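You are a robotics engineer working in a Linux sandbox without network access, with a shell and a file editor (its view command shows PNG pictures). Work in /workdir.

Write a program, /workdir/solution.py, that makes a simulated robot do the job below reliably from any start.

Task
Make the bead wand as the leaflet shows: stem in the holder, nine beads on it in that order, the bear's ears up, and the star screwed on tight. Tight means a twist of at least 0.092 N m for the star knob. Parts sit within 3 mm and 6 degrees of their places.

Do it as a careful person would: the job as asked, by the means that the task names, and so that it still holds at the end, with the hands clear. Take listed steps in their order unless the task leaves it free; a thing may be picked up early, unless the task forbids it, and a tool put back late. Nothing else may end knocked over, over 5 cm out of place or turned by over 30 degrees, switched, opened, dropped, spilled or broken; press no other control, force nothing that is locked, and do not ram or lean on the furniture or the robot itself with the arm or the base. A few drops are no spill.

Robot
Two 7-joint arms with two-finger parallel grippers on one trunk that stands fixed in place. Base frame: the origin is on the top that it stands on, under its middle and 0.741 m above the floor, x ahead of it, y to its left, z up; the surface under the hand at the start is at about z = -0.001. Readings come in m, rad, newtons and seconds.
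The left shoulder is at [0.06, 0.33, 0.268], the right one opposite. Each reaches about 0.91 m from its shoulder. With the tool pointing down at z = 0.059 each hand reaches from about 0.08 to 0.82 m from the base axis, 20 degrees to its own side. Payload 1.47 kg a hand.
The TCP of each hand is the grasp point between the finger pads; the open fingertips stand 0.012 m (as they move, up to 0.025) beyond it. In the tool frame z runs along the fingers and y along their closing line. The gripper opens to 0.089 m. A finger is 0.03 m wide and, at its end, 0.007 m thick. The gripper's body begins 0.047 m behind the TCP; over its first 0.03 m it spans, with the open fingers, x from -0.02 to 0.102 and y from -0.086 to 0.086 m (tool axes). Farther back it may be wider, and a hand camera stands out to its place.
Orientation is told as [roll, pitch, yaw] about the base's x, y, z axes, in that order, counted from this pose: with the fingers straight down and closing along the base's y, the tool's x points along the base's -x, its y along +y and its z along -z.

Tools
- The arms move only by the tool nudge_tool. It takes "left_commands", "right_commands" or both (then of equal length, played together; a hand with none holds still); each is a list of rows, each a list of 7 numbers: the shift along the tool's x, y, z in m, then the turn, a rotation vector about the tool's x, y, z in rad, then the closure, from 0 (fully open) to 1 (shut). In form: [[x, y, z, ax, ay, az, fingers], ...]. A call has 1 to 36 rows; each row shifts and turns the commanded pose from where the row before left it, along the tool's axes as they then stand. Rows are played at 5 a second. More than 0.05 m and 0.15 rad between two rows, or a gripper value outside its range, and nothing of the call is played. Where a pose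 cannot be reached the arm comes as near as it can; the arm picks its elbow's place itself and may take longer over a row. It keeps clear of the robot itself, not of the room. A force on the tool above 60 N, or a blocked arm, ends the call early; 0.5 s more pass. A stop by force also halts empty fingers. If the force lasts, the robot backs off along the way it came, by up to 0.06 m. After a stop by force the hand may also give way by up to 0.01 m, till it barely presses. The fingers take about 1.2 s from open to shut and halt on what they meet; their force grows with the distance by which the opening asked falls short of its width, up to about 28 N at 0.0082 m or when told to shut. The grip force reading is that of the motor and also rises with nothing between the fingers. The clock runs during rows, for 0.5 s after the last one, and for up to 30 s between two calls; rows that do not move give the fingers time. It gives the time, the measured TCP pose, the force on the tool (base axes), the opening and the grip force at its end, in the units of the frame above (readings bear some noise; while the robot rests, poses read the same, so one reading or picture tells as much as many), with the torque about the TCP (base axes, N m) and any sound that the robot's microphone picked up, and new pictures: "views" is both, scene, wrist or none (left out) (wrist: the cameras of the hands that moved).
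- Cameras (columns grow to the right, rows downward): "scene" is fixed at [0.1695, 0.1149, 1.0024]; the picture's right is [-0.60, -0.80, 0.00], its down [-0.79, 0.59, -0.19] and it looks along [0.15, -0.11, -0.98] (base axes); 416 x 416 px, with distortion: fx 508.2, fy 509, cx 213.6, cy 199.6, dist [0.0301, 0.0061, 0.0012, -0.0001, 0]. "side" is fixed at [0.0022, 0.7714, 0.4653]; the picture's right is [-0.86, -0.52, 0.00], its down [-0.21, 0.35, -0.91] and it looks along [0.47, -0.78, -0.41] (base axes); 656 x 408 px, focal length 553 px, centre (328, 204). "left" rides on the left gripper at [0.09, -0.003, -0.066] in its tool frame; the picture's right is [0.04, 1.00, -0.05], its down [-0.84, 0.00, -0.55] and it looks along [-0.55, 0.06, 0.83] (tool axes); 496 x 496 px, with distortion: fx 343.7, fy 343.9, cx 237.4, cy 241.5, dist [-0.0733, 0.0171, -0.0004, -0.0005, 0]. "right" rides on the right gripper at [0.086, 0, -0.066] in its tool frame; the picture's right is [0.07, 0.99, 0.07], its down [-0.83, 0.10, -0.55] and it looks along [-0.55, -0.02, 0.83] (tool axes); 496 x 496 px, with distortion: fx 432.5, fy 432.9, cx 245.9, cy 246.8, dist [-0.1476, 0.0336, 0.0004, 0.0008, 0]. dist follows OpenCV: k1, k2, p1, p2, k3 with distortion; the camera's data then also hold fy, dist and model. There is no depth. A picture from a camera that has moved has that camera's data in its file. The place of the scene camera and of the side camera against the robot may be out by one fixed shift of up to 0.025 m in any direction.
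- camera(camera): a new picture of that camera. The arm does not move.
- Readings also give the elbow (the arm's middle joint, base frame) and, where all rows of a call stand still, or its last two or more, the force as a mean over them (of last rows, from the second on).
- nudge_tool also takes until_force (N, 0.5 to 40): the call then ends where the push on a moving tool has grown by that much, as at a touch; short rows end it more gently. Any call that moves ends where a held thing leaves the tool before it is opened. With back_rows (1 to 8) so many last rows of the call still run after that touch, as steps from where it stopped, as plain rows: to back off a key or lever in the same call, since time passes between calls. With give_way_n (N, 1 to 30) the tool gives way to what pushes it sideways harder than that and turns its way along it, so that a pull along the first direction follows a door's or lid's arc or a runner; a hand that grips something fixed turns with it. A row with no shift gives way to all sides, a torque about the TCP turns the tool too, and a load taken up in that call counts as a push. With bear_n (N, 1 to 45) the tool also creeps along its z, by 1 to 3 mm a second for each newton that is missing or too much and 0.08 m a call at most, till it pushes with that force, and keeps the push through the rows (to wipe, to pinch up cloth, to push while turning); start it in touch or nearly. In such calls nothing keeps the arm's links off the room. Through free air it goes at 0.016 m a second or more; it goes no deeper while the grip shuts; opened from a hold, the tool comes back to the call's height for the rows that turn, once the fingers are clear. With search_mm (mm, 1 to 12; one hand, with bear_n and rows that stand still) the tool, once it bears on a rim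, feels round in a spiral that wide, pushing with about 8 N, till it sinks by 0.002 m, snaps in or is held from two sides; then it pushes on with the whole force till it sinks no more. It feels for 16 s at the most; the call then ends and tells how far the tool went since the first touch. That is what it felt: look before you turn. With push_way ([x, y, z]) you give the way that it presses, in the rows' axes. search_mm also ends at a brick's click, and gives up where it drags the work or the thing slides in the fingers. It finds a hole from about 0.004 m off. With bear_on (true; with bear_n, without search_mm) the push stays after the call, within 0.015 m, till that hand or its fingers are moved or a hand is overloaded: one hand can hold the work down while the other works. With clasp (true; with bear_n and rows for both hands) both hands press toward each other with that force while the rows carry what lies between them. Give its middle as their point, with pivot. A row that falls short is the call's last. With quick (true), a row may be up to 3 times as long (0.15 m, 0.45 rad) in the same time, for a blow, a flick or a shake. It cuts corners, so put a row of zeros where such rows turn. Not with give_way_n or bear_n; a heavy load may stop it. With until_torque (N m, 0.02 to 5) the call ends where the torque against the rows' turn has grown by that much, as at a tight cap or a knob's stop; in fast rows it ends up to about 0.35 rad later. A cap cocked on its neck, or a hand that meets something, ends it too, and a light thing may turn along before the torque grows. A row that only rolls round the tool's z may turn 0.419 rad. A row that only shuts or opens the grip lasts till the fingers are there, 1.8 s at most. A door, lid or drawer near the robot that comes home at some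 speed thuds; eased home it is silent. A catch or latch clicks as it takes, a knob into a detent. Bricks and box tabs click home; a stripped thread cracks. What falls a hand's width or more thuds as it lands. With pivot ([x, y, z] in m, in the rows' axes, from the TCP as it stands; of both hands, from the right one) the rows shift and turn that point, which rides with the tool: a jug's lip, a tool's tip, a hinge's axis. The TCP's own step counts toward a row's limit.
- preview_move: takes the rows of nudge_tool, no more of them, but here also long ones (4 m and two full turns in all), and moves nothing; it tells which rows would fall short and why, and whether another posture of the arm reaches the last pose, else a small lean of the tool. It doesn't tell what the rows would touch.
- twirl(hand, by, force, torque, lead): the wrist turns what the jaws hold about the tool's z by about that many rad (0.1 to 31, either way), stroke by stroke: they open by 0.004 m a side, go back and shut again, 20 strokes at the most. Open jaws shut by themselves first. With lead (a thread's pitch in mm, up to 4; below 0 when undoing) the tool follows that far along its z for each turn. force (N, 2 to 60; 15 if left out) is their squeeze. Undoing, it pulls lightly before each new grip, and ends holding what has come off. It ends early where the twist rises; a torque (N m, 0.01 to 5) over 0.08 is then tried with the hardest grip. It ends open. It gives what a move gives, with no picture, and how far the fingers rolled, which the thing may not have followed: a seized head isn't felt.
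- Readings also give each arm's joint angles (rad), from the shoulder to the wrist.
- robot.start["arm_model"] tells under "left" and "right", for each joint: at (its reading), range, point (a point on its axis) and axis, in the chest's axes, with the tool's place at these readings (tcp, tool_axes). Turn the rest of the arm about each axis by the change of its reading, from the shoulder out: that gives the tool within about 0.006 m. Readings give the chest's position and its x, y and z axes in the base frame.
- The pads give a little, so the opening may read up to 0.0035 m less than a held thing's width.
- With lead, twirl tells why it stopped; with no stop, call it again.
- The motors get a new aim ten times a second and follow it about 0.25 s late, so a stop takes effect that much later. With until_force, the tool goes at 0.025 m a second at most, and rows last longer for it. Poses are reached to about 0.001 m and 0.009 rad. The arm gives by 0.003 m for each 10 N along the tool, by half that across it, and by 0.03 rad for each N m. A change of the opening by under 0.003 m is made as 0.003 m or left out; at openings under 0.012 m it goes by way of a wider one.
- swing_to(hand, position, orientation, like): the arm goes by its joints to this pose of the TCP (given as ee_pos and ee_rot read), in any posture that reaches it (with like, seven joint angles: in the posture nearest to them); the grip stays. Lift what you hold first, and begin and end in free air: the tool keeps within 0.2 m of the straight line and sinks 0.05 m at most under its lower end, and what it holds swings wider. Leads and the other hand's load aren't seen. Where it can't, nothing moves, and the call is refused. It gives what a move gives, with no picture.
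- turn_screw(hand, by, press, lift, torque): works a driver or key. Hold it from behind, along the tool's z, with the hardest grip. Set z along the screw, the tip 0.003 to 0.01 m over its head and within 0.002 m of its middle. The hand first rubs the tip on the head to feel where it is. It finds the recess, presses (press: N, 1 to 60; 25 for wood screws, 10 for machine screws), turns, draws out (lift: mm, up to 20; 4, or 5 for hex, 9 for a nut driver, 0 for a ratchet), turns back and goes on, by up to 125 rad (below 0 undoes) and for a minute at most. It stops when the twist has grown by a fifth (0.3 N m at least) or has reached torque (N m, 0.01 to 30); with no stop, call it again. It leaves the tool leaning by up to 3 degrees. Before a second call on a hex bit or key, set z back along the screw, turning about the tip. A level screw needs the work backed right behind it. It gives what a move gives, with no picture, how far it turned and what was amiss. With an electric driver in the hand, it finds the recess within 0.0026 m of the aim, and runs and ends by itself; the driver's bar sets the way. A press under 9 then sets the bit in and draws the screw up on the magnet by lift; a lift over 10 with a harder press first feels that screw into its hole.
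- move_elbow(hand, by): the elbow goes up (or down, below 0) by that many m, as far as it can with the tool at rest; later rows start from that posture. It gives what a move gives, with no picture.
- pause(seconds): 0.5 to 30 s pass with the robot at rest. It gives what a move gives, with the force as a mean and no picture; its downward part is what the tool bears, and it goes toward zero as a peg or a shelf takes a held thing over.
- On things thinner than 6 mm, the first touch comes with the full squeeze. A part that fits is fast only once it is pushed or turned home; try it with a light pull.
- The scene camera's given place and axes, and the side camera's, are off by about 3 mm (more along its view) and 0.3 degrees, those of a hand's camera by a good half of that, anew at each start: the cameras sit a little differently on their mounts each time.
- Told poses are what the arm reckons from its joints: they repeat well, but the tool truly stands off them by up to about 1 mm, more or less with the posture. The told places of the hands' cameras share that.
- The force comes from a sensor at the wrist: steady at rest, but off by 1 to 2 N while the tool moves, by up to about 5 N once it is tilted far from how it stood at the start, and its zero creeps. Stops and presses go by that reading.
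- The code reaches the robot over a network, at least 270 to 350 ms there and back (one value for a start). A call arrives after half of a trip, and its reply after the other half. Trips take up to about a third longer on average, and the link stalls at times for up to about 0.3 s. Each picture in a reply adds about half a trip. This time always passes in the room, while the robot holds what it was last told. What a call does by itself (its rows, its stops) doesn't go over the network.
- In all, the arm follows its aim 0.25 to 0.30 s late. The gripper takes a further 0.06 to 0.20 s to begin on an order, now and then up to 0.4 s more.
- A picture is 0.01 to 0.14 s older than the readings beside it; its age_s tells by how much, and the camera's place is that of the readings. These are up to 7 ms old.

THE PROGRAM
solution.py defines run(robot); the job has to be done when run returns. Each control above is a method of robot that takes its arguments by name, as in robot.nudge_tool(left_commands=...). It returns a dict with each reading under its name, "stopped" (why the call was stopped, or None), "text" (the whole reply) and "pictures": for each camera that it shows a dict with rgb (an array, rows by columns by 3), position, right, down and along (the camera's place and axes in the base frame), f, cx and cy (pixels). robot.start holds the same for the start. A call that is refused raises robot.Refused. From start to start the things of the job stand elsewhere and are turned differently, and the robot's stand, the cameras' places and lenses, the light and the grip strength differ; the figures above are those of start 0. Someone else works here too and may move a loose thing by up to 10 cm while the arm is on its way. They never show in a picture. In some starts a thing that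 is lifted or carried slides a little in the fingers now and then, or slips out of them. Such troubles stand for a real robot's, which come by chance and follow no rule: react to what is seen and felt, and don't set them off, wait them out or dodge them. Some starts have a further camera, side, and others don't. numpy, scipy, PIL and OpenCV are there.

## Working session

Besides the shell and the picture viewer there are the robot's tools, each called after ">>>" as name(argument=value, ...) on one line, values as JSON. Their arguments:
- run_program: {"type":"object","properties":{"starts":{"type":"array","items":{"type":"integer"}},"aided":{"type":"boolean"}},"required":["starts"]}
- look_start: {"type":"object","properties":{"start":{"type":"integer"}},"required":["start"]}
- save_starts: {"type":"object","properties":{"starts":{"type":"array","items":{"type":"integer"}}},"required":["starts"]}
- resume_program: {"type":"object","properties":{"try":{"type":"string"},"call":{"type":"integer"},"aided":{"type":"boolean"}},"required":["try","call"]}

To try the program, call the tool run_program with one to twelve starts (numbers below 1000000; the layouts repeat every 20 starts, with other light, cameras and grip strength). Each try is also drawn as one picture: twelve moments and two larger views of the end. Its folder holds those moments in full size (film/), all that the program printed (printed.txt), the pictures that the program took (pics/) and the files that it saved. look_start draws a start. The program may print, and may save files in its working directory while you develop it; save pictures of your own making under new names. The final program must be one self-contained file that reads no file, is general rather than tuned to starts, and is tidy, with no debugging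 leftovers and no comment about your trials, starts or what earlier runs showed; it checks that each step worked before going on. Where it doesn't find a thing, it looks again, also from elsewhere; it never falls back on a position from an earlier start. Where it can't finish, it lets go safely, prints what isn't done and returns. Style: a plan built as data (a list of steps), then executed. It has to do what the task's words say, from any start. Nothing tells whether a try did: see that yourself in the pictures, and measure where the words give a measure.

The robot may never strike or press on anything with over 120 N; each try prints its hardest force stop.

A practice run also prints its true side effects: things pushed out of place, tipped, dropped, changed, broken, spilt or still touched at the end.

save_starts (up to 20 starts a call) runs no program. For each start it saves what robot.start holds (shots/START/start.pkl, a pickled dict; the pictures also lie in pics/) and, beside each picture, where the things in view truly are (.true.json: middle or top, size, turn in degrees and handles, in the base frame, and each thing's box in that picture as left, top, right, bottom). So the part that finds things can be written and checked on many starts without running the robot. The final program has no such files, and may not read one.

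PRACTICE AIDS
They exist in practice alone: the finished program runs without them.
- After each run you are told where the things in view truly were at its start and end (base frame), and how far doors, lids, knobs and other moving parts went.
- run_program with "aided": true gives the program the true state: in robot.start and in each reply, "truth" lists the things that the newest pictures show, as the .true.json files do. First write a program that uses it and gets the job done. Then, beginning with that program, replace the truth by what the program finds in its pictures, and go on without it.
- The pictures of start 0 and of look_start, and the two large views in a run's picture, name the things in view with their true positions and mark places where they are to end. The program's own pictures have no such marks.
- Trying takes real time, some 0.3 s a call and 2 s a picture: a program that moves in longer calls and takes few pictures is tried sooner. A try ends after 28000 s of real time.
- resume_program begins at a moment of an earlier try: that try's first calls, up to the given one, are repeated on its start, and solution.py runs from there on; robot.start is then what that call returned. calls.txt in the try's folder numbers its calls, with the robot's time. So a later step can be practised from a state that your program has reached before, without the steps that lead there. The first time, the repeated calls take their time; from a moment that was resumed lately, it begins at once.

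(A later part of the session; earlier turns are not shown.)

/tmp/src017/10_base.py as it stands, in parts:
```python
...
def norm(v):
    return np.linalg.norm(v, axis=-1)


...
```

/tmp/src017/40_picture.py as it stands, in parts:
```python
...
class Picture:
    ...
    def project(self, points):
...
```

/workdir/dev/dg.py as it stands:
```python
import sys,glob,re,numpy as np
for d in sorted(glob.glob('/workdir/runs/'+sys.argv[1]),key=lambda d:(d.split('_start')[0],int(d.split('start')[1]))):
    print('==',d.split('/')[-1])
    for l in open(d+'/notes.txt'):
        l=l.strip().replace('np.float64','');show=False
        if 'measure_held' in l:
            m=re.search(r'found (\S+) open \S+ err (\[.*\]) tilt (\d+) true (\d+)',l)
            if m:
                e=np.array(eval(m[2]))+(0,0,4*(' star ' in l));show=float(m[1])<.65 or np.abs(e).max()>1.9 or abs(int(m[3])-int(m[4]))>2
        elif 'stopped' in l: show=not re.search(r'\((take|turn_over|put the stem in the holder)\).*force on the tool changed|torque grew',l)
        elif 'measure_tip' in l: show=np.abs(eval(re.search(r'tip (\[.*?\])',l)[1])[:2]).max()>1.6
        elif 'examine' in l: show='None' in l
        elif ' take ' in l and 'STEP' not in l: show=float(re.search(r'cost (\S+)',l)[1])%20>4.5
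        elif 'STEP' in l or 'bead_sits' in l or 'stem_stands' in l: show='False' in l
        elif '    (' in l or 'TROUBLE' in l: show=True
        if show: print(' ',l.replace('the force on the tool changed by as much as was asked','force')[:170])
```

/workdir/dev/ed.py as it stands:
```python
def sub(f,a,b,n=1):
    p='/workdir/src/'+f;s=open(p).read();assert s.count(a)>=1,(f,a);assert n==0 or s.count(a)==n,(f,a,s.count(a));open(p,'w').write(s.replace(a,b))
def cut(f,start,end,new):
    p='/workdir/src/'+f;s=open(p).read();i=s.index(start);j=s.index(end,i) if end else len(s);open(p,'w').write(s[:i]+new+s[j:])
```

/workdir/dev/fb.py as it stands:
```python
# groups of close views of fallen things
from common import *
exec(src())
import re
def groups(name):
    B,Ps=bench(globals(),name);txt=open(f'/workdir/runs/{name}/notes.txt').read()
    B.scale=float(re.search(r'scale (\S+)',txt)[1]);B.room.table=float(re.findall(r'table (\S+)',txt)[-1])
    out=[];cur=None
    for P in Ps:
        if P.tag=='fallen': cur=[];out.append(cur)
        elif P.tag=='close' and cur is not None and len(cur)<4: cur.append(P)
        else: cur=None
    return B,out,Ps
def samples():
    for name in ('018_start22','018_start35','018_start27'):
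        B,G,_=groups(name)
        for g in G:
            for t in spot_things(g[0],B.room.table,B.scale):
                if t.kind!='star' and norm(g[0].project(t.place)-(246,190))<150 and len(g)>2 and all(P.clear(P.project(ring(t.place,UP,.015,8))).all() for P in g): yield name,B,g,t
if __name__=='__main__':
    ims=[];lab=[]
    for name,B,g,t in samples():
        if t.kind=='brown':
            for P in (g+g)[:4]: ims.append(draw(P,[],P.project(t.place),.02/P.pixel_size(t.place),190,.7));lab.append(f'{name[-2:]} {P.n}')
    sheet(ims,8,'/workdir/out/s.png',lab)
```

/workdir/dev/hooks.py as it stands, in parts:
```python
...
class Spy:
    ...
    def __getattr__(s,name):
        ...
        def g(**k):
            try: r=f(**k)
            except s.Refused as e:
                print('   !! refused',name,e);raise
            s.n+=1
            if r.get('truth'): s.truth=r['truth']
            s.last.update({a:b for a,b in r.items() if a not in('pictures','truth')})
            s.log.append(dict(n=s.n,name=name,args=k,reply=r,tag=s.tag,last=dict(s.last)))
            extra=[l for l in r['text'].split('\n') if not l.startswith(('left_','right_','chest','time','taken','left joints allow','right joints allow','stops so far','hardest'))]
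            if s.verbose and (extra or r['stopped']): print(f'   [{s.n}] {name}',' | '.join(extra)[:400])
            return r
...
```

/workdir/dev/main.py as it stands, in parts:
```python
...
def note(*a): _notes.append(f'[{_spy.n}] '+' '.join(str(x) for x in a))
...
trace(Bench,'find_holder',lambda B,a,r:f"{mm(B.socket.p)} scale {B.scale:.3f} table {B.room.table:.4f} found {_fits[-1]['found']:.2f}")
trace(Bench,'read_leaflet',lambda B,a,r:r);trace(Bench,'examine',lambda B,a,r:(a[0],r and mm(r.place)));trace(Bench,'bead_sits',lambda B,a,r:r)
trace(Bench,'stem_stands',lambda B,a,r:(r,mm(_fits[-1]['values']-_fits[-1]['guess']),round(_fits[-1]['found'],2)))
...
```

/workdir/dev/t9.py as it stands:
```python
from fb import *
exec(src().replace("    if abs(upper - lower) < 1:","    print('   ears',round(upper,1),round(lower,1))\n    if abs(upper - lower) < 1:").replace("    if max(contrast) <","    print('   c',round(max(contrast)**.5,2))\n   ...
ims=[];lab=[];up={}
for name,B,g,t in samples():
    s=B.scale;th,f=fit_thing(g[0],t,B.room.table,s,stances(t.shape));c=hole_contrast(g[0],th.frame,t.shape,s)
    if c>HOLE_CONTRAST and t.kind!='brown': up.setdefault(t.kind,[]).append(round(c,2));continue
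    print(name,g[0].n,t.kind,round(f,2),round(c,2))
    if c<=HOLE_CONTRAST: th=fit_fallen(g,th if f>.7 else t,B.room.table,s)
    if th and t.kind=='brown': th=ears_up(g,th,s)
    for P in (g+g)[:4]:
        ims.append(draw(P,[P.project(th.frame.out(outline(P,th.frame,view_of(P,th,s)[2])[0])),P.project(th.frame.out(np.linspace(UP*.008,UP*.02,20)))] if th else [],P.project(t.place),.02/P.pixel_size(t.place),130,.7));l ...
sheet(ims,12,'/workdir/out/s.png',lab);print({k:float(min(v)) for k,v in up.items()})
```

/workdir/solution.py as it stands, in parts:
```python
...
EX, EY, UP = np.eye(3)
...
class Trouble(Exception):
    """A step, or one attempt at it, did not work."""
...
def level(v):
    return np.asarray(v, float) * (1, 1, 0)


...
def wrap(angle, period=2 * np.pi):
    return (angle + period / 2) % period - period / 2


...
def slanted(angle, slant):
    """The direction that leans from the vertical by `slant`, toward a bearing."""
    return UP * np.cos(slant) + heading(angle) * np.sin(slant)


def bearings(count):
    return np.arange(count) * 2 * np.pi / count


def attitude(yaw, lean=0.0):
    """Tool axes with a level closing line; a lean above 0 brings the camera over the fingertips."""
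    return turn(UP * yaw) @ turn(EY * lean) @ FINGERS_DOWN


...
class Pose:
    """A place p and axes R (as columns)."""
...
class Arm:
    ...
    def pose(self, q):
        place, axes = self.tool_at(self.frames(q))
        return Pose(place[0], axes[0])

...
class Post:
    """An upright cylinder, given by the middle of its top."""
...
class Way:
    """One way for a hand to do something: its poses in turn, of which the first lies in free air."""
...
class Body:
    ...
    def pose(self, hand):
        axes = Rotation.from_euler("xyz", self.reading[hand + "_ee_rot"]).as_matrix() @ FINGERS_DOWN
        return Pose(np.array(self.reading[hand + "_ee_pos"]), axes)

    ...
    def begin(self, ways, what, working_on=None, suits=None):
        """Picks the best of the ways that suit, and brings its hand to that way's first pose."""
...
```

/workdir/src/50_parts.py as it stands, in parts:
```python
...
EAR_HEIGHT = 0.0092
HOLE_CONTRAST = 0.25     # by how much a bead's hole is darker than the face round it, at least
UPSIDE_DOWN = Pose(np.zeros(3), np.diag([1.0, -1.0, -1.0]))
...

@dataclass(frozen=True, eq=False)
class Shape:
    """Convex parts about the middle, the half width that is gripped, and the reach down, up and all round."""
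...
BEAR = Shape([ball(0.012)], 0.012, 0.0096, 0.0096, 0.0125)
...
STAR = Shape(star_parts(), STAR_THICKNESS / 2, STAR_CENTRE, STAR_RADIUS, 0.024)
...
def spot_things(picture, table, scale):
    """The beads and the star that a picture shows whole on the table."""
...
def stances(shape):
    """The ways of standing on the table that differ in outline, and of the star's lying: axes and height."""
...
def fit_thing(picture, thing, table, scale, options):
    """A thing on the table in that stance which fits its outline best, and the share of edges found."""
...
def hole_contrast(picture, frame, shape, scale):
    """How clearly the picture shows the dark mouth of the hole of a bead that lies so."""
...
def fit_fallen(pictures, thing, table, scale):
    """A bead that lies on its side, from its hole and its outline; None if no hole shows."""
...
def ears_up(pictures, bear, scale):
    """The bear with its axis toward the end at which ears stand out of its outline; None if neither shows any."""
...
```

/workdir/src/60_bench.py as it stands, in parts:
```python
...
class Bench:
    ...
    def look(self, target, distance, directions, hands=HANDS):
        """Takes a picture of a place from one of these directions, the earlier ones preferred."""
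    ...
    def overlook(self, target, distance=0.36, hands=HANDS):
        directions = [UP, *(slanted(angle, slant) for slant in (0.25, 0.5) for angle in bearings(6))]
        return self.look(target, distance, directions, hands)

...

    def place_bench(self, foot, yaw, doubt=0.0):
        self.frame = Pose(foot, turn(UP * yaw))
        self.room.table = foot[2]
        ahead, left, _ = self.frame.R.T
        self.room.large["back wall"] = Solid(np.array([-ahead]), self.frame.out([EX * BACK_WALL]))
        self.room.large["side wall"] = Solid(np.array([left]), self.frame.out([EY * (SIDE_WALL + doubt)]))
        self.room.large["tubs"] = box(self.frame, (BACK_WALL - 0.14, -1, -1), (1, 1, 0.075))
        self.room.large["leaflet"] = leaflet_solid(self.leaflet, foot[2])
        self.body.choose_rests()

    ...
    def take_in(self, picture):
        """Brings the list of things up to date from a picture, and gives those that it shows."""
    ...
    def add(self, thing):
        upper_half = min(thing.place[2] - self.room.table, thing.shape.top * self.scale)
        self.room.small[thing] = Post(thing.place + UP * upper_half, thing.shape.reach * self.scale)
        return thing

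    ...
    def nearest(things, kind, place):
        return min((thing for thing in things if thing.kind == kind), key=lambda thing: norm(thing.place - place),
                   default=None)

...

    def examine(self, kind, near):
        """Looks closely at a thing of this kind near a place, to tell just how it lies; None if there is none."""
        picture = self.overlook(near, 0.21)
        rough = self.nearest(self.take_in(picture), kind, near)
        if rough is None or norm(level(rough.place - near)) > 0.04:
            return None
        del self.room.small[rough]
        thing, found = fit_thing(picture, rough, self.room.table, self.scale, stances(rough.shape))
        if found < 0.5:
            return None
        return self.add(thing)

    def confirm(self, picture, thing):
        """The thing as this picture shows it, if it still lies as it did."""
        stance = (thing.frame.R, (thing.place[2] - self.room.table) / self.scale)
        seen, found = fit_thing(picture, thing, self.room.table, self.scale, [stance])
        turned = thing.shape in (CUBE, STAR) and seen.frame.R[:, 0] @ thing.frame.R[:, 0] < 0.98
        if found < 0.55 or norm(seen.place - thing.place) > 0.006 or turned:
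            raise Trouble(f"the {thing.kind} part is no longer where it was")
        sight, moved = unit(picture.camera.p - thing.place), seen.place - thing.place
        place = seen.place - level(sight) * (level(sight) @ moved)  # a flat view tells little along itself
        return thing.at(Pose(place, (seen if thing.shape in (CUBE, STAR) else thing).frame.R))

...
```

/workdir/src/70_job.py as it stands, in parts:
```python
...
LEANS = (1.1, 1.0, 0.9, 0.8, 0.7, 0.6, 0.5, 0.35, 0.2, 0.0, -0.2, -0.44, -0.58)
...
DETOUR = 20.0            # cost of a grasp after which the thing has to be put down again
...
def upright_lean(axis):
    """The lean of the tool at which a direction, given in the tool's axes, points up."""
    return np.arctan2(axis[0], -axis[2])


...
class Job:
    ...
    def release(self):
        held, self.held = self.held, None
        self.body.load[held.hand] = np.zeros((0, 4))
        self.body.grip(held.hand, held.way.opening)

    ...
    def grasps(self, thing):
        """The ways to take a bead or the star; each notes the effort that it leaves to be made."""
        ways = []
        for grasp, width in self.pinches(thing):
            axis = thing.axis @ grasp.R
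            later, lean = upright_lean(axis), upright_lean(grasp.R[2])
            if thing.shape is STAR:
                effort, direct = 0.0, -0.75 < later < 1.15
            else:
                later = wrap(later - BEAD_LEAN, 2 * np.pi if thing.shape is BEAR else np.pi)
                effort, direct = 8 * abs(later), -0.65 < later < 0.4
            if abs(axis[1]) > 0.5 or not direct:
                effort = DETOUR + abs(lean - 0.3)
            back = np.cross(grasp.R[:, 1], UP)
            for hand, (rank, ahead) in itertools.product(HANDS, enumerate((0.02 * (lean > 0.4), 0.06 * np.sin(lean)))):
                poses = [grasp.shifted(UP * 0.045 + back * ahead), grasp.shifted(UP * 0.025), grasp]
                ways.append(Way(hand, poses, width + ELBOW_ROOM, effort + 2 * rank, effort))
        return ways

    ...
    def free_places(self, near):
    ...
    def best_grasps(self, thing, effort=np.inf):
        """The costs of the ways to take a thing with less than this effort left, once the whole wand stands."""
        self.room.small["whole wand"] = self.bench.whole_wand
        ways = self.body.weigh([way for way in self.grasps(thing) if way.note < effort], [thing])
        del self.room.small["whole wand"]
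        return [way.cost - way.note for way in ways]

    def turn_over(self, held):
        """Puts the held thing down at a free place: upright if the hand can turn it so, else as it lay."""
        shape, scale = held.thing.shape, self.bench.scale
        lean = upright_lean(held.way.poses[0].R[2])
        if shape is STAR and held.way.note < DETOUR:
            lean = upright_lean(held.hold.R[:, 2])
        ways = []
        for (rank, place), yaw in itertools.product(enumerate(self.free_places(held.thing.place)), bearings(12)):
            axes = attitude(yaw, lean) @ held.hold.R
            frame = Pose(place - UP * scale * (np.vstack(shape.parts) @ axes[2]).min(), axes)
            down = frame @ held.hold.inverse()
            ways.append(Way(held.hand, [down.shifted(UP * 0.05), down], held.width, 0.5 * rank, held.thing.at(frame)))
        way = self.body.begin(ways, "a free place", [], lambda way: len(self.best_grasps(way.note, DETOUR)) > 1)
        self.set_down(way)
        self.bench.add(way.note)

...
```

View /workdir/out/s.png

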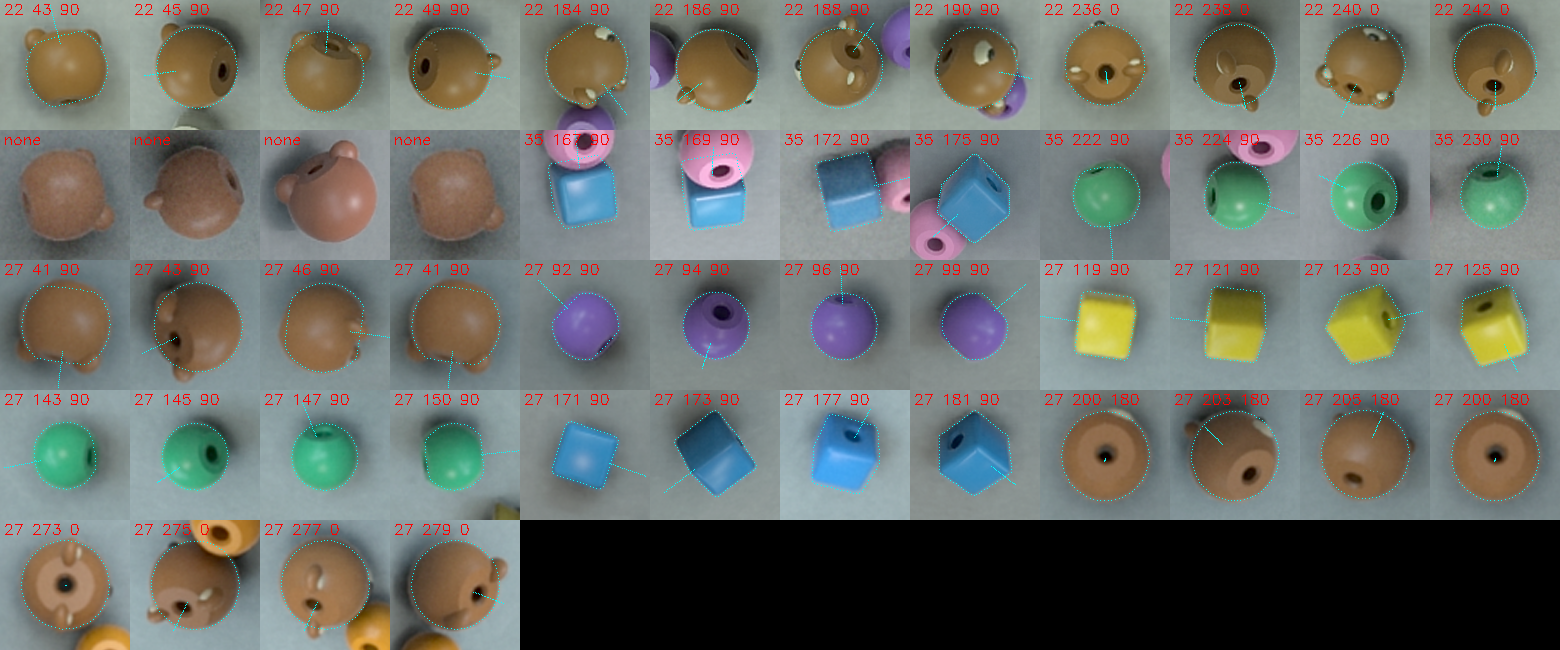

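```bash
cd /workdir/dev && sed -i 's/^ims=\[\];lab=\[\];up={}/import fb;fb.spot_things=spot_things\nims=[];lab=[];up={}/' t9.py && python t9.py | tr '\n' ' '; cat > t10.py <<'E'
from fb import *
res={}
for d in sorted(glob.glob('/workdir/runs/017*')):
    B,_,Ps=groups(d.split('/')[-1])
    for P in Ps:
        if P.tag=='examine':
            T=[t for t in spot_things(P,B.room.table,B.scale) if t.kind!='star' and norm(P.project(t.place)-(246,190))<60]
            for t in T:
                th,f=fit_thing(P,t,B.room.table,B.scale,stances(t.shape));res.setdefault(t.kind,[]).append((f,hole_contrast(P,th.frame,t.shape,B.scale)))
for k,r in res.items(): print(k,len(r),np.sort(r,0)[:3].T.round(2).tolist())
E
echo; python t10.py
```

```text
018_start22 43 brown 0.79 0.0    c 1.16    ears -2.6 4.0 018_start22 184 brown 0.82 0.0    c 0.62    ears 2.0 -1.7 018_start22 236 brown 0.96 0.77    ears 3.0 -1.0 018_start35 41 brown 0.76 0.0    c 0.15 018_start35 167 blue 0.8 0.0    c 0.62 018_start35 222 green 1.0 0.0    c 0.81 018_start27 41 brown 0.8 0.0    c 0.73    ears 2.9 -0.5 018_start27 92 purple 0.97 0.0    c 0.78 018_start27 119 yellow 1.0 0.0    c 0.61 018_start27 143 green 1.0 0.0    c 0.84 018_start27 171 blue 1.0 0.0    c 0.73 018_start27 200 brown 0.96 0.83    ears -1.0 1.6 018_start27 273 brown 1.0 0.88    ears 3.0 0.0 {'white': 0.64, 'yellow': 0.73, 'purple': 0.8, 'pink': 0.74, 'red': 0.77, 'orange': 0.77} 
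white 21 [[0.87, 0.91, 0.93], [0.67, 0.68, 0.68]]
purple 10 [[1.0, 1.0, 1.0], [0.7, 0.71, 0.71]]
yellow 12 [[0.99, 1.0, 1.0], [0.72, 0.73, 0.74]]
pink 22 [[1.0, 1.0, 1.0], [0.7, 0.71, 0.73]]
brown 10 [[0.95, 0.95, 0.96], [0.76, 0.77, 0.77]]
green 10 [[1.0, 1.0, 1.0], [0.7, 0.77, 0.77]]
blue 10 [[0.97, 0.97, 0.98], [0.67, 0.71, 0.73]]
```

View /workdir/out/s.png

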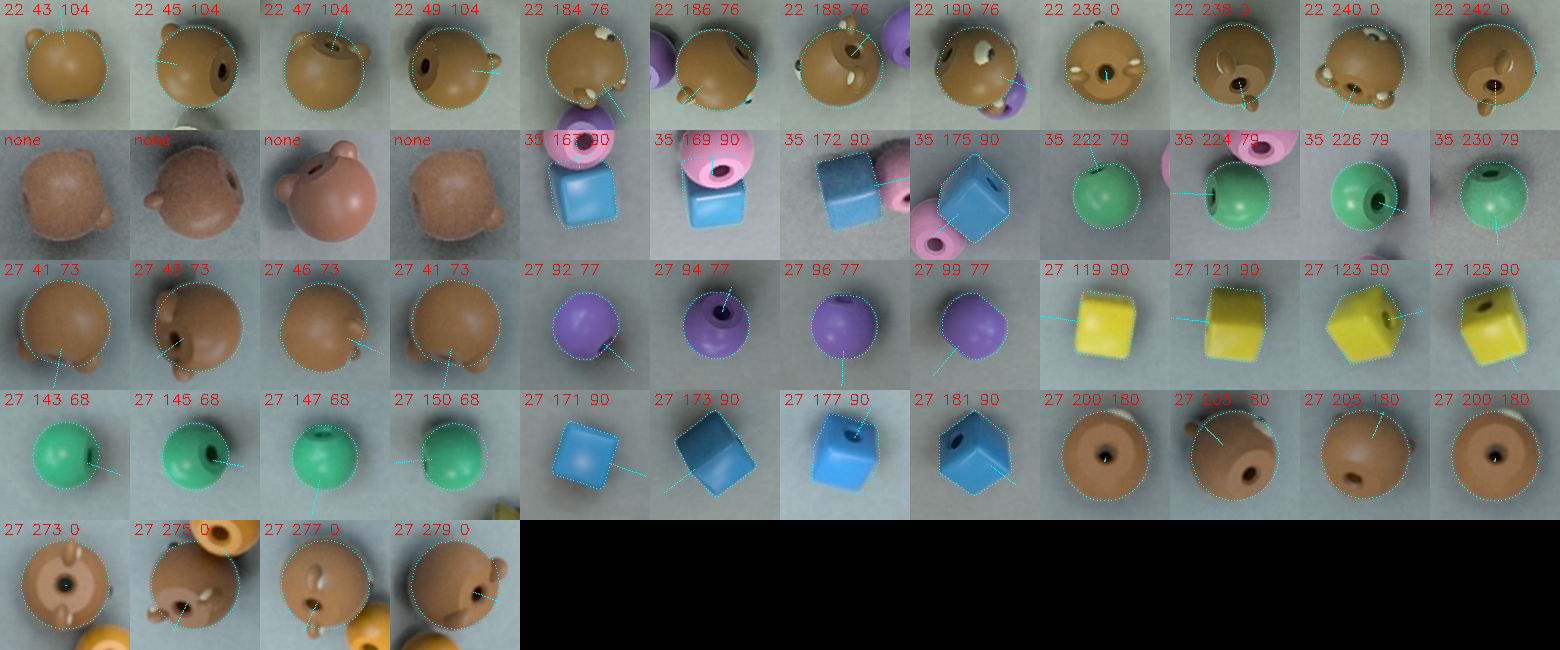

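```bash
cd /workdir/dev && python - <<'E'
from ed import *
sub('50_parts.py','HOLE_CONTRAST = 0.25 ','HOLE_CONTRAST = 0.4  ')
cut('60_bench.py','    def examine(self','    def confirm(','''    def examine(self, kind, near):
        """Looks closely at a thing of this kind near a place, to tell just how it lies; None if there is none."""
        table, scale, pictures = self.room.table, self.scale, [self.overlook(near, 0.21)]
        rough = self.nearest(self.take_in(pictures[0]), kind, near)
        if rough is None or norm(level(rough.place - near)) > 0.04:
            return None
        del self.room.small[rough]
        standing, found = fit_thing(pictures[0], rough, table, scale, stances(rough.shape))
        stands = found > 0.5 and (rough.shape is STAR
                                  or hole_contrast(pictures[0], standing.frame, rough.shape, scale) > HOLE_CONTRAST)
        if rough.shape is STAR or (stands and rough.shape is not BEAR):
            return self.add(standing) if stands else None
        for picture in self.look_round(rough.place):
            pictures.append(picture)
            thing = standing if stands else fit_fallen(pictures, standing if found > 0.7 else rough, table, scale)
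            if thing and thing.shape is BEAR:
                thing = ears_up(pictures, thing, scale)
            if thing and len(pictures) > 2:
                return self.add(thing)
        return None

''')
sub('60_bench.py','''    def place_bench(''','''    def look_round(self, target):
        """Slanted pictures of a place from one side after the other, as far as the hands can get there."""
        for side in self.body.chance.uniform(0, 2 * np.pi) + bearings(5):
            with contextlib.suppress(Trouble):
                yield self.look(target, 0.19, [slanted(side + off, slant)
                                               for slant in (0.8, 0.65) for off in (0, -0.3, 0.3)])

    def place_bench(''')
sub('70_job.py','''@dataclass
class Held:''','''def lean_to_put_down(shape, lean, axis):
    """The lean at which a thing taken at `lean` is put down aside: the bear as upright as the table allows."""
    leans = [other for other in LEANS if other >= -0.2] if shape is BEAR and lean > 0.3 else [lean]
    return min(leans, key=lambda other: abs(wrap(other - upright_lean(axis))))


@dataclass
class Held:''')
sub('70_job.py','''-0.65 < later < 0.4
''','''-0.65 < later < 0.47
''')
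sub('70_job.py','''                effort = DETOUR + abs(lean - 0.3)
''','''                tilt = abs(wrap(lean_to_put_down(thing.shape, lean, axis) - upright_lean(axis)))
                effort = DETOUR + abs(lean - 0.3) + 5 * tilt * (thing.shape is BEAR)
''')
sub('70_job.py','''        lean = upright_lean(held.way.poses[0].R[2])
''','''        lean = lean_to_put_down(shape, upright_lean(held.way.poses[0].R[2]), held.hold.R[:, 2])
''')
sub('70_job.py','''        way = self.body.begin(ways, "a free place", [], lambda way: len(self.best_grasps(way.note, DETOUR)) > 1)
''','''        less = max(DETOUR, held.way.note - 2)
        way = self.body.begin(ways, "a free place", [], lambda way: len(self.best_grasps(way.note, less)) > 1)
''')
E
cat > ex11.py <<'E'
_dropped=set()
def drop(job):
    b=job.body;held=job.held;h=held.hand;rng=np.random.default_rng(int(abs(b.pose(h).p.sum())*1e5))
    if held.thing.kind=='stem': ways=[Way(h,[Pose(p+UP*.07,attitude(y,-.3))],held.width,r+rng.uniform(0,3)) for r,p in enumerate(job.free_places(held.thing.place)) for y in bearings(12)]
    else: ways=[Way(h,[Pose(p+UP*.062,attitude(y,rng.uniform(-.6,-.3)))],held.width,r) for r,p in enumerate(job.free_places(held.thing.place)) for y in bearings(6)]
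    b.begin(ways,'x');job.release();b.robot.pause(seconds=2);raise Trouble('(test drop)')
def dropping(name):
    f=getattr(Job,name)
    def g(self,*a):
        key=(self.held.thing.kind,round(self.room.small.get('stack',Post(UP,0)).top[2],3))
        if key not in _dropped: _dropped.add(key);drop(self)
        return f(self,*a)
    setattr(Job,name,g)
dropping('bring_to_rod');dropping('measure_held_stem')
import builtins
def print(*a):
    if '(test' not in str(a) and 'refused' not in str(a): builtins.print(*a)
    if _spy: note('TROUBLE',*a)
E
sed -i "s/print('   !! refused',name,e);raise/(name=='swing_to' or print('   !! refused',name,e));raise/" hooks.py
cat >> main.py <<'E'
import builtins
def print(*a):
    builtins.print(*a)
    if _spy and 'The ' not in str(a): note('TROUBLE',*a)
E
sed -i "s/(a\[0\],r and mm(r.place))/(a[0],r and (mm(r.place),r.axis.round(2).tolist()))/" main.py
cd /workdir && cat src/*.py dev/hooks.py dev/main.py dev/ex11.py > solution.py && python -c "import solution"
```

```text
(no output)
```

>>> run_program(starts=[22,38,27], aided=true)

```text
start 22: the program ran to its end; ended at 2088 s after 1064 calls; force stops 0; side effects: none; picture: runs/019_start22/film.png
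truly, at the start (base frame, m): wand stem middle [0.351, 0.206, 0.011], turned 17.0 degrees; white ring bead middle [0.102, 0.243, -0.002], turned -10.0 degrees; purple round bead middle [0.381, -0.093, 0.001], turned 127.0 degrees; yellow cube bead middle [0.299, 0.134, 0.001], turned -156.0 degrees; pink round bead middle [0.402, 0.011, 0.001], turned -20.0 degrees; bear head bead middle [0.416, -0.105, 0.003], turned 44.0 degrees; green round bead middle [0.347, -0.041, 0.001], turned 121.0 degrees; blue cube bead middle [0.173, 0.198, 0.001], turned -3.0 degrees; pink round bead middle [0.246, 0.089, 0.001], turned 119.0 degrees; white ring bead middle [0.297, -0.296, -0.002], turned 103.0 degrees; star knob middle [0.533, -0.225, -0.001], turned 105.0 degrees; wand leaflet middle [0.567, 0.083, 0.126], turned -76.0 degrees; orange round bead middle [0.297, -0.2, 0.001], turned -137.0 degrees; red cube bead middle [0.26, 0.201, 0.001], turned -77.0 degrees; white lidded tub middle [0.505, 0.491, 0.022], turned -117.0 degrees; yellow lidded tub middle [0.731, -0.368, 0.022], turned -89.0 degrees
truly, at the end (base frame, m): wand stem middle [0.312, 0.018, 0.104], turned -78.0 degrees; white ring bead middle [0.312, 0.018, 0.193], turned 33.0 degrees; purple round bead middle [0.311, 0.018, 0.086], turned -138.0 degrees; yellow cube bead middle [0.311, 0.018, 0.1], turned 129.0 degrees; pink round bead middle [0.312, 0.018, 0.18], turned -26.0 degrees; bear head bead middle [0.312, 0.017, 0.133], turned 38.0 degrees; green round bead middle [0.312, 0.018, 0.15], turned 36.0 degrees; blue cube bead middle [0.312, 0.018, 0.165], turned 13.0 degrees; pink round bead middle [0.312, 0.018, 0.115], turned 110.0 degrees; white ring bead middle [0.311, 0.018, 0.073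], turned 29.0 degrees; star knob middle [0.312, 0.018, 0.219], turned -31.0 degrees; red cube bead middle [0.26, 0.201, 0.001], turned -77.0 degrees; orange round bead middle [0.297, -0.2, 0.001], turned -137.0 degrees
thread bead 1: stopped in row 1 (right hand): the held thing left the tool; the commanded pose is now the measured one
thread bead 7: the blue part doesn't go on the rod
thread bead 7: no free way for the right arm to its resting place
thread bead 7: the blue part doesn't go on the rod
start the star on its thread: the star isn't on the rod
screw the star tight: the star took a twist of only 0.013 N m
The star is tightened with 0.142 N m.
The bead wand is finished.

start 38: the program ran to its end; ended at 935 s after 435 calls; force stops 0; side effects: wand bead was pushed out of place; picture: runs/019_start38/film.png
truly, at the start (base frame, m): wand stem middle [0.371, 0.039, 0.01], turned -9.0 degrees; white ring bead middle [0.28, -0.229, -0.003], turned 161.0 degrees; purple round bead middle [0.146, -0.102, -0.001], turned 75.0 degrees; yellow cube bead middle [0.161, -0.388, -0.001], turned -34.0 degrees; pink round bead middle [0.171, -0.189, -0.001], turned -125.0 degrees; bear head bead middle [0.085, -0.159, 0.002], turned 7.0 degrees; green round bead middle [0.312, 0.03, -0.001], turned 24.0 degrees; blue cube bead middle [0.209, 0.237, -0.001], turned -51.0 degrees; pink round bead middle [0.374, 0.222, -0.001], turned 79.0 degrees; white ring bead middle [0.316, -0.147, -0.003], turned -167.0 degrees; star knob middle [0.315, -0.094, -0.002], turned -152.0 degrees; wand leaflet middle [0.512, -0.096, 0.13], turned -98.0 degrees; red cube bead middle [0.287, 0.077, -0.001], turned -75.0 degrees; white lidded tub middle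 [0.639, 0.233, 0.022], turned -100.0 degrees; pink lidded tub middle [0.659, 0.329, 0.022], turned -114.0 degrees; orange round bead middle [0.142, -0.307, -0.001], turned -149.0 degrees
truly, at the end (base frame, m): wand stem middle [0.257, -0.111, 0.115], turned -40.0 degrees; white ring bead middle [0.257, -0.111, 0.08], turned -135.0 degrees; purple round bead middle [0.257, -0.111, 0.094], turned 45.0 degrees; yellow cube bead middle [0.257, -0.111, 0.111], turned -157.0 degrees; pink round bead middle [0.287, 0.118, 0.0], turned -85.0 degrees; bear head bead middle [0.297, 0.037, 0.003], turned 173.0 degrees; green round bead middle [0.333, 0.025, -0.001], turned -8.0 degrees; blue cube bead middle [0.209, 0.237, -0.001], turned -51.0 degrees; pink round bead middle [0.258, -0.111, 0.128], turned -33.0 degrees; white ring bead middle [0.314, 0.099, -0.003], turned -42.0 degrees; star knob middle [0.315, -0.094, -0.002], turned -152.0 degrees; orange round bead middle [0.142, -0.307, -0.001], turned -149.0 degrees
thread bead 1: the white part has slipped out of the fingers
thread bead 3: the arm fell short of its aim
thread bead 5: no free way to the brown part
thread bead 5: no free way to the brown part
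thread bead 5: no free way to the brown part
thread bead 5: no free way to the brown part
thread bead 5: no free way to the brown part
thread bead 5: no free way to the brown part
Not done: thread bead 5; thread bead 6; thread bead 7; thread bead 8; thread bead 9; start the star on its thread; screw the star tight; take the hands away

start 27: the program ran to its end; ended at 1701 s after 869 calls; force stops 0; side effects: none; picture: runs/019_start27/film.png
truly, at the start (base frame, m): wand stem middle [0.407, 0.164, 0.017], turned 59.0 degrees; white ring bead middle [0.247, 0.226, 0.003], turned -120.0 degrees; purple round bead middle [0.463, 0.089, 0.006], turned -170.0 degrees; yellow cube bead middle [0.401, -0.073, 0.006], turned -138.0 degrees; pink round bead middle [0.465, -0.104, 0.006], turned -142.0 degrees; bear head bead middle [0.336, -0.292, 0.009], turned 160.0 degrees; green round bead middle [0.342, -0.142, 0.006], turned -178.0 degrees; blue cube bead middle [0.396, -0.01, 0.006], turned 124.0 degrees; pink round bead middle [0.276, -0.077, 0.006], turned -78.0 degrees; white ring bead middle [0.302, 0.069, 0.003], turned -152.0 degrees; star knob middle [0.339, -0.233, 0.005], turned 69.0 degrees; red cube bead middle [0.311, 0.174, 0.006], turned -49.0 degrees; wand leaflet middle [0.602, 0.015, 0.124], turned -84.0 degrees; orange round bead middle [0.282, -0.226, 0.006], turned -47.0 degrees
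truly, at the end (base frame, m): wand stem middle [0.34, -0.012, 0.12], turned 96.0 degrees; white ring bead middle [0.34, -0.012, 0.086], turned 159.0 degrees; purple round bead middle [0.34, -0.012, 0.1], turned -81.0 degrees; yellow cube bead middle [0.34, -0.012, 0.116], turned -45.0 degrees; pink round bead middle [0.34, -0.011, 0.133], turned -99.0 degrees; bear head bead middle [0.34, -0.012, 0.152], turned 90.0 degrees; green round bead middle [0.34, -0.012, 0.172], turned -173.0 degrees; blue cube bead middle [0.34, -0.012, 0.188], turned 178.0 degrees; pink round bead middle [0.34, -0.012, 0.205], turned 66.0 degrees; white ring bead middle [0.34, -0.012, 0.219], turned 0.0 degrees; star knob middle [0.34, -0.012, 0.248], turned -155.0 degrees; orange round bead middle [0.282, -0.226, 0.006], turned -47.0 degrees; red cube bead middle [0.311, 0.174, 0.006], turned -49.0 degrees
thread bead 5: the brown part is no longer where it was
thread bead 9: stopped (left hand): the held thing left the tool; the commanded pose is now the measured one
start the star on its thread: the star isn't on the rod
screw the star tight: the star took a twist of only 0.013 N m
screw the star tight: the star took a twist of only 0.023 N m
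The star is tightened with 0.140 N m.
The bead wand is finished.
```

```bash
cd /workdir/dev && for s in 22 38 27; do echo == $s; grep -E " take |TROUBLE|make room|left the tool|torque grew" ../runs/019_start$s/notes.txt | grep -v "test drop" | sed -E 's/hold .*//; s/at \[/[/; s/; the comm.*//' | cut -c1-120; done; python dg.py '019*' | grep -E "measure_held|==" | cut -c1-130
```

```text
== 22
[26] STEP make room round the holder True 59.0
[88] take white right cost 1.1 [101.4, 243.8, -1.3] axis [0. 0. 1.] 
[106] take white right cost 1.3 [297.6, -296.0, -1.3] axis [0. 0. 1.] 
[110] TROUBLE thread bead 1: stopped in row 1 (right hand): the held thing left the tool
[110]    (bring_to_rod) nudge_tool heard: thud | stopped in row 1 (right hand): the held thing left the tool
[131] take white left cost 1.2 [252.1, 40.2, -1.3] axis [0. 0. 1.] 
[157] take purple right cost 1.3 [382.1, -93.0, 1.1] axis [0. 0. 1.] 
[181] take purple right cost 1.5 [417.2, -192.2, 1.9] axis [ 0.39 -0.91  0.15] 
[206] take yellow right cost 1.1 [299.8, 134.6, 1.1] axis [0. 0. 1.] 
[229] take yellow left cost 1.5 [256.1, 379.0, 1.1] axis [0. 0. 1.] 
[255] take pink left cost 1.1 [401.8, 12.5, 1.1] axis [0. 0. 1.] 
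[274] take pink left cost 1.4 [244.8, 88.7, 1.1] axis [0. 0. 1.] 
[303] take brown left cost 1.2 [414.9, -104.1, 3.6] axis [0. 0. 1.] 
[337] take brown left cost 7.8 [359.0, -279.1, 4.9] axis [-0.69  0.69 -0.23] 
[364] take green left cost 1.3 [346.2, -40.3, 1.1] axis [0. 0. 1.] 
[388] take green left cost 3.2 [228.7, -108.9, -0.3] axis [-0.9  -0.44  0.08] 
[422] take blue right cost 1.5 [173.2, 197.7, 1.1] axis [0. 0. 1.] 
[450] take blue right cost 5.2 [313.8, 385.6, -0.1] axis [-0.87 -0.48  0.  ] 
[495] TROUBLE thread bead 7: the blue part doesn't go on the rod
[503] TROUBLE thread bead 7: no free way for the right arm to its resting place
[524] take blue right cost 4.6 [313.4, 386.6, 0.4] axis [-0.88 -0.47  0.  ] 
[570] TROUBLE thread bead 7: the blue part doesn't go on the rod
[597] take blue left cost 1.4 [153.9, -257.9, 1.1] axis [0. 0. 1.] 
[626] take pink right cost 1.3 [375.6, -245.5, 1.7] axis [ 0.96 -0.13  0.24] 
[652] take pink right cost 1.2 [431.7, -271.7, 1.1] axis [0. 0. 1.] 
[682] take white left cost 22.1 [331.7, 349.0, 0.9] axis [-0.99  0.16  0.  ] 
[705] take white left cost 2.6 [285.3, 403.8, 0.7] axis [-0.88  0.48  0.  ] 
[735] take white left cost 3.2 [248.5, 453.2, 1.6] axis [ 0.42 -0.91  0.  ] 
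[760] take star right cost 21.2 [536.4, -223.5, -0.5] axis [ 0.96  0.26 -0.05] 
[777] take star right cost 1.1 [455.1, -337.1, -0.5] axis [ 0.48  0.87 -0.05] 
[795] take star right cost 1.1 [455.2, -338.1, 18.3] axis [0. 0. 1.] 
[801] TROUBLE start the star on its thread: the star isn't on the rod
[821] take star right cost 21.1 [475.6, -351.7, -0.5] axis [ 0.85  0.53 -0.05] 
[838] take star right cost 1.1 [458.8, -357.5, -0.5] axis [ 0.5   0.86 -0.05] 
[856] take star right cost 1.1 [460.2, -357.9, 18.3] axis [0. 0. 1.] 
[912]    (screw the star tight) nudge_tool stopped in row 5 (right hand): the torque grew by the amount asked
[983] TROUBLE screw the star tight: the star took a twist of only 0.013 N m
[991]    (screw the star tight) nudge_tool stopped in row 16 (right hand): the torque grew by the amount asked
[1055] TROUBLE The star is tightened with 0.142 N m.
[1058] STEP take the hands away True 2087.4
[1058] TROUBLE The bead wand is finished.
== 38
[22] STEP make room round the holder True 51.1
[84] TROUBLE thread bead 1: the white part has slipped out of the fingers
[85]    (let_go) swing_to stopped (left hand): the held thing left the tool
[105] take white right cost 1.5 [315.3, -146.0, -3.5] axis [0. 0. 1.] 
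[134] take white right cost 30.0 [375.1, -158.8, -0.2] axis [1.   0.09 0.  ] 
[156] take white right cost 3.0 [234.0, 96.2, 0.1] axis [0.84 0.54 0.  ] 
[186] take purple left cost 1.4 [145.5, -102.8, -0.8] axis [0. 0. 1.] 
[210] take purple left cost 1.6 [171.3, 54.4, -0.5] axis [ 0.63 -0.73  0.25] 
[235] TROUBLE thread bead 3: the arm fell short of its aim
[250] take yellow right cost 4.3 [160.1, -387.9, -0.8] axis [0. 0. 1.] 
[281] take yellow right cost 3.5 [186.3, -509.8, -1.7] axis [0.82 0.57 0.  ] 
[308] take pink left cost 1.6 [170.4, -189.4, -0.8] axis [0. 0. 1.] 
[327] take pink left cost 1.1 [373.1, 222.6, -0.8] axis [0. 0. 1.] 
[361] take brown left cost 1.4 [84.6, -159.0, 2.0] axis [0. 0. 1.] 
[377] TROUBLE thread bead 5: no free way to the brown part
[390] TROUBLE thread bead 5: no free way to the brown part
[398] TROUBLE thread bead 5: no free way to the brown part
[412] TROUBLE thread bead 5: no free way to the brown part
[422] TROUBLE thread bead 5: no free way to the brown part
[430] TROUBLE thread bead 5: no free way to the brown part
[435] TROUBLE Not done: thread bead 5; thread bead 6; thread bead 7; thread bead 8; thread bead 9; start the star on its
== 27
[31] STEP make room round the holder True 68.4
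[92] take white right cost 1.1 [302.5, 70.2, 4.0] axis [0. 0. 1.] 
[109] take white right cost 1.1 [247.8, 227.4, 4.0] axis [0. 0. 1.] 
[137] take purple right cost 1.2 [464.2, 89.8, 6.7] axis [0. 0. 1.] 
[162] take purple left cost 1.4 [316.9, 293.3, 6.7] axis [0. 0. 1.] 
[189] take yellow right cost 1.5 [402.3, -72.2, 6.7] axis [0. 0. 1.] 
[221] take yellow right cost 2.6 [457.5, -352.1, 6.6] axis [-0.25 -0.97  0.  ] 
[246] take pink right cost 1.3 [276.2, -76.6, 6.7] axis [0. 0. 1.] 
[265] take pink right cost 1.2 [466.2, -103.7, 6.7] axis [0. 0. 1.] 
[288] TROUBLE thread bead 5: the brown part is no longer where it was
[309] take brown right cost 1.2 [347.1, -359.6, 9.4] axis [0. 0. 1.] 
[339] take brown right cost 1.3 [312.1, -448.1, 10.5] axis [ 0.95 -0.12  0.29] 
[363] take green right cost 1.0 [343.2, -141.1, 6.7] axis [0. 0. 1.] 
[383] take green right cost 1.0 [314.3, -121.2, 6.7] axis [0. 0. 1.] 
[409] take blue right cost 3.1 [396.1, -8.7, 6.7] axis [0. 0. 1.] 
[431] take blue right cost 2.4 [188.8, -167.1, 6.7] axis [0. 0. 1.] 
[459] take pink right cost 2.8 [173.6, -252.5, 6.7] axis [0.9  0.34 0.25] 
[491] take pink left cost 2.1 [312.1, -321.2, 7.0] axis [-0.29  0.92  0.27] 
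[516] take white left cost 1.4 [319.6, 203.5, 4.0] axis [0. 0. 1.] 
[517] TROUBLE thread bead 9: stopped (left hand): the held thing left the tool
[517]    (thread bead 9) swing_to stopped (left hand): the held thing left the tool
[533] take white left cost 1.2 [263.3, 160.4, 4.0] axis [0. 0. 1.] 
[558] take star right cost 1.3 [344.0, -233.7, 4.9] axis [ 0.93 -0.36 -0.05] 
[576] take star right cost 2.4 [295.1, -331.0, 25.6] axis [0. 0. 1.] 
[582] TROUBLE start the star on its thread: the star isn't on the rod
[602] take star right cost 1.2 [319.2, -313.4, 4.9] axis [ 0.82  0.56 -0.05] 
[619] take star right cost 1.4 [360.3, -372.9, 25.6] axis [0. 0. 1.] 
[670]    (screw the star tight) nudge_tool stopped in row 9 (right hand): the torque grew by the amount asked
[741] TROUBLE screw the star tight: the star took a twist of only 0.013 N m
[749]    (screw the star tight) nudge_tool stopped in row 15 (right hand): the torque grew by the amount asked
[820] TROUBLE screw the star tight: the star took a twist of only 0.023 N m
[828]    (screw the star tight) nudge_tool stopped in row 5 (right hand): the torque grew by the amount asked
[863] TROUBLE The star is tightened with 0.140 N m.
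[866] STEP take the hands away True 1701.2
[866] TROUBLE The bead wand is finished.
== 019_start22
  [182] measure_held purple hold [7.2, 0.6, 20.3] lean 48.6 found 1.00 open 0.0173 err [-0.1, 1.0, -0.6] tilt 82 true 103
  [187] measure_held purple hold [7.2, 0.8, 20.4] lean 48.6 found 1.00 open 0.0173 err [-0.0, 0.9, -0.4] tilt 0 true 172
  [230] measure_held yellow hold [-10.8, -0.3, 20.1] lean 45.7 found 1.00 open 0.015 err [0.6, -0.4, 0.1] tilt 0 true 180
  [236] measure_held yellow hold [-10.3, -0.0, 20.6] lean 45.7 found 1.00 open 0.015 err [0.5, 0.4, 0.8] tilt 0 true 180
  [338] measure_held brown hold [5.9, 0.0, 21.0] lean 70.1 found 0.87 open 0.0231 err [2.4, -0.6, 1.3] tilt 103 true 103
  [389] measure_held green hold [9.0, -0.0, 22.6] lean 73.6 found 1.00 open 0.0173 err [1.2, 0.6, 1.1] tilt 99 true 103
  [395] measure_held green hold [9.1, -0.1, 23.1] lean 73.6 found 1.00 open 0.0173 err [-0.4, -0.1, 0.8] tilt 0 true 6
  [402] measure_held green hold [9.1, -0.1, 23.1] lean 73.6 found 0.98 open 0.0173 err [-1.0, 0.5, 0.6] tilt 0 true 6
  [451] measure_held blue hold [8.9, 0.7, 23.0] lean 52.8 found 0.98 open 0.015 err [0.5, 0.8, 0.7] tilt 78 true 90
  [457] measure_held blue hold [9.2, 1.0, 23.3] lean 52.8 found 0.94 open 0.015 err [2.2, 1.0, 1.4] tilt 0 true 165
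  [464] measure_held blue hold [9.2, 1.0, 23.3] lean 52.8 found 0.89 open 0.015 err [0.9, 1.3, 1.4] tilt 0 true 165
  [471] measure_held blue hold [9.2, 1.0, 23.3] lean 52.8 found 0.90 open 0.015 err [1.6, 0.7, 1.4] tilt 0 true 165
  [478] measure_held blue hold [9.2, 1.0, 23.3] lean 52.8 found 0.94 open 0.015 err [1.4, 1.6, 0.7] tilt 0 true 165
  [485] measure_held blue hold [9.2, 1.0, 23.3] lean 52.8 found 0.94 open 0.015 err [1.7, 0.9, 1.2] tilt 0 true 165
  [492] measure_held blue hold [9.2, 1.0, 23.3] lean 52.8 found 0.92 open 0.015 err [1.5, 1.0, 1.6] tilt 0 true 165
  [525] measure_held blue hold [8.4, 0.6, 23.4] lean 54.0 found 0.98 open 0.015 err [0.9, -0.1, 1.6] tilt 79 true 90
  [532] measure_held blue hold [8.7, 1.2, 23.6] lean 54.0 found 0.92 open 0.015 err [0.7, 1.4, 0.7] tilt 0 true 165
  [539] measure_held blue hold [8.7, 1.2, 23.6] lean 54.0 found 0.93 open 0.015 err [1.6, 0.8, 1.1] tilt 0 true 165
  [546] measure_held blue hold [8.7, 1.2, 23.6] lean 54.0 found 0.85 open 0.015 err [0.8, 0.9, 1.1] tilt 0 true 165
  [553] measure_held blue hold [8.5, 1.1, 23.3] lean 54.0 found 0.88 open 0.015 err [1.0, 1.1, 1.9] tilt 0 true 163
  [560] measure_held blue hold [8.5, 1.1, 23.3] lean 54.0 found 0.87 open 0.015 err [0.9, 0.6, 1.5] tilt 0 true 163
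  [567] measure_held blue hold [8.5, 1.1, 23.3] lean 54.0 found 0.81 open 0.015 err [0.8, 1.3, 1.2] tilt 0 true 163
  [603] measure_held blue hold [-9.8, 0.0, 21.4] lean 45.7 found 1.00 open 0.015 err [1.3, 0.7, 0.4] tilt 0 true 4
== 019_start27
  [110] measure_held white hold [-11.8, 0.1, 21.5] lean 45.9 found 1.00 open 0.0191 err [19.2, -0.3, -45.4] tilt 0 true 0
  [115] measure_held white hold [-11.7, -0.1, 21.6] lean 45.9 found 1.00 open 0.0191 err [75.9, -0.7, -113.8] tilt 0 true 0
  [163] measure_held purple hold [-11.4, -0.1, 18.3] lean 45.7 found 1.00 open 0.0191 err [16.7, 97.2, -53.2] tilt 0 true 0
  [169] measure_held purple hold [-11.4, -0.1, 18.3] lean 45.7 found 1.00 open 0.0191 err [76.9, 0.4, -115.3] tilt 0 true 0
  [222] measure_held yellow hold [7.9, -0.0, 21.4] lean 56.7 found 0.95 open 0.0165 err [-47.9, 133.5, -18.5] tilt 90 true 0
  [227] measure_held yellow hold [8.2, -0.2, 21.8] lean 56.7 found 0.95 open 0.0165 err [97.6, 0.1, -99.3] tilt 0 true 0
  [266] measure_held pink hold [-10.0, -0.1, 19.7] lean 45.9 found 1.00 open 0.0205 err [18.9, 0.7, -45.9] tilt 0 true 0
  [271] measure_held pink hold [-10.0, -0.1, 19.7] lean 45.9 found 1.00 open 0.0205 err [77.1, 0.1, -116.6] tilt 0 true 0
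  [340] measure_held brown hold [2.4, -0.0, 19.9] lean 47.9 found 0.89 open 0.0257 err [-23.1, 157.2, -39.6] tilt 73 true 0
  [345] measure_held brown hold [2.5, 0.0, 19.9] lean 47.9 found 0.92 open 0.0257 err [83.5, 1.7, -115.8] tilt 0 true 0
  [384] measure_held green hold [-10.0, -0.1, 20.0] lean 46.0 found 1.00 open 0.0191 err [41.8, -11.9, -22.4] tilt 0 true 0
  [389] measure_held green hold [-10.0, -0.1, 20.0] lean 46.0 found 1.00 open 0.0191 err [77.7, 1.0, -116.2] tilt 0 true 0
  [432] measure_held blue hold [-9.4, -0.2, 20.1] lean 45.9 found 1.00 open 0.0165 err [89.2, -45.4, 25.5] tilt 0 true 0
  [437] measure_held blue hold [-9.3, -0.1, 20.2] lean 45.9 found 1.00 open 0.0165 err [77.3, 1.5, -115.8] tilt 0 true 0
  [492] measure_held pink hold [6.2, -0.0, 21.6] lean 49.4 found 0.98 open 0.0191 err [-36.1, -32.2, -30.1] tilt 75 true 0
  [498] measure_held pink hold [6.0, 0.1, 21.4] lean 49.4 found 0.98 open 0.0191 err [82.8, -0.3, -112.2] tilt 0 true 0
  [534] measure_held white hold [-11.6, -0.1, 21.8] lean 46.0 found 1.00 open 0.0195 err [0.4, 0.8, -0.8] tilt 0 true 180
  [539] measure_held white hold [-11.6, 0.0, 21.8] lean 46.0 found 1.00 open 0.0195 err [1.2, 0.7, 0.6] tilt 0 true 180
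== 019_start38
  [59] measure_held_stem stem hold [-32.6, -0.1, 43.8] lean 65.0 found 0.84 open 0.0156 err [-1.4, 0.5, 2.2] tilt 90 true 90
  [61] measure_held_stem stem hold [-32.6, -0.0, 43.9] lean 65.0 found 0.83 open 0.0156 err [-1.2, 0.6, 2.8] tilt 0 true 0
  [157] measure_held white hold [6.5, -0.1, 19.4] lean 56.6 found 0.95 open 0.0188 err [10.4, 11.1, -15.5] tilt 90 true 65
  [164] measure_held white hold [6.3, -0.4, 19.2] lean 56.6 found 0.95 open 0.0184 err [96.7, -0.3, -100.5] tilt 0 true 0
  [211] measure_held purple hold [5.8, -0.2, 21.0] lean 50.1 found 0.93 open 0.0192 err [-23.4, 89.4, 3.9] tilt 75 true 65
  [217] measure_held purple hold [5.8, -0.3, 21.1] lean 50.1 found 1.00 open 0.0192 err [88.0, 0.2, -112.2] tilt 0 true 0
  [282] measure_held yellow hold [7.9, 0.0, 20.2] lean 56.9 found 0.94 open 0.0168 err [-65.6, 114.2, -11.7] tilt 90 true 0
  [287] measure_held yellow hold [8.0, 0.0, 20.4] lean 56.9 found 0.93 open 0.0168 err [100.2, 0.0, -100.8] tilt 0 true 0Traceback (most recent call last):
  File "/workdir/dev/dg.py", line 13, in <module>
    elif ' take ' in l and 'STEP' not in l: show=float(re.search(r'cost (\S+)',l)[1])%20>4.5
                                                       ~~~~~~~~~~~~~~~~~~~~~~~~~~^^^
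TypeError: 'NoneType' object is not subscriptable
```

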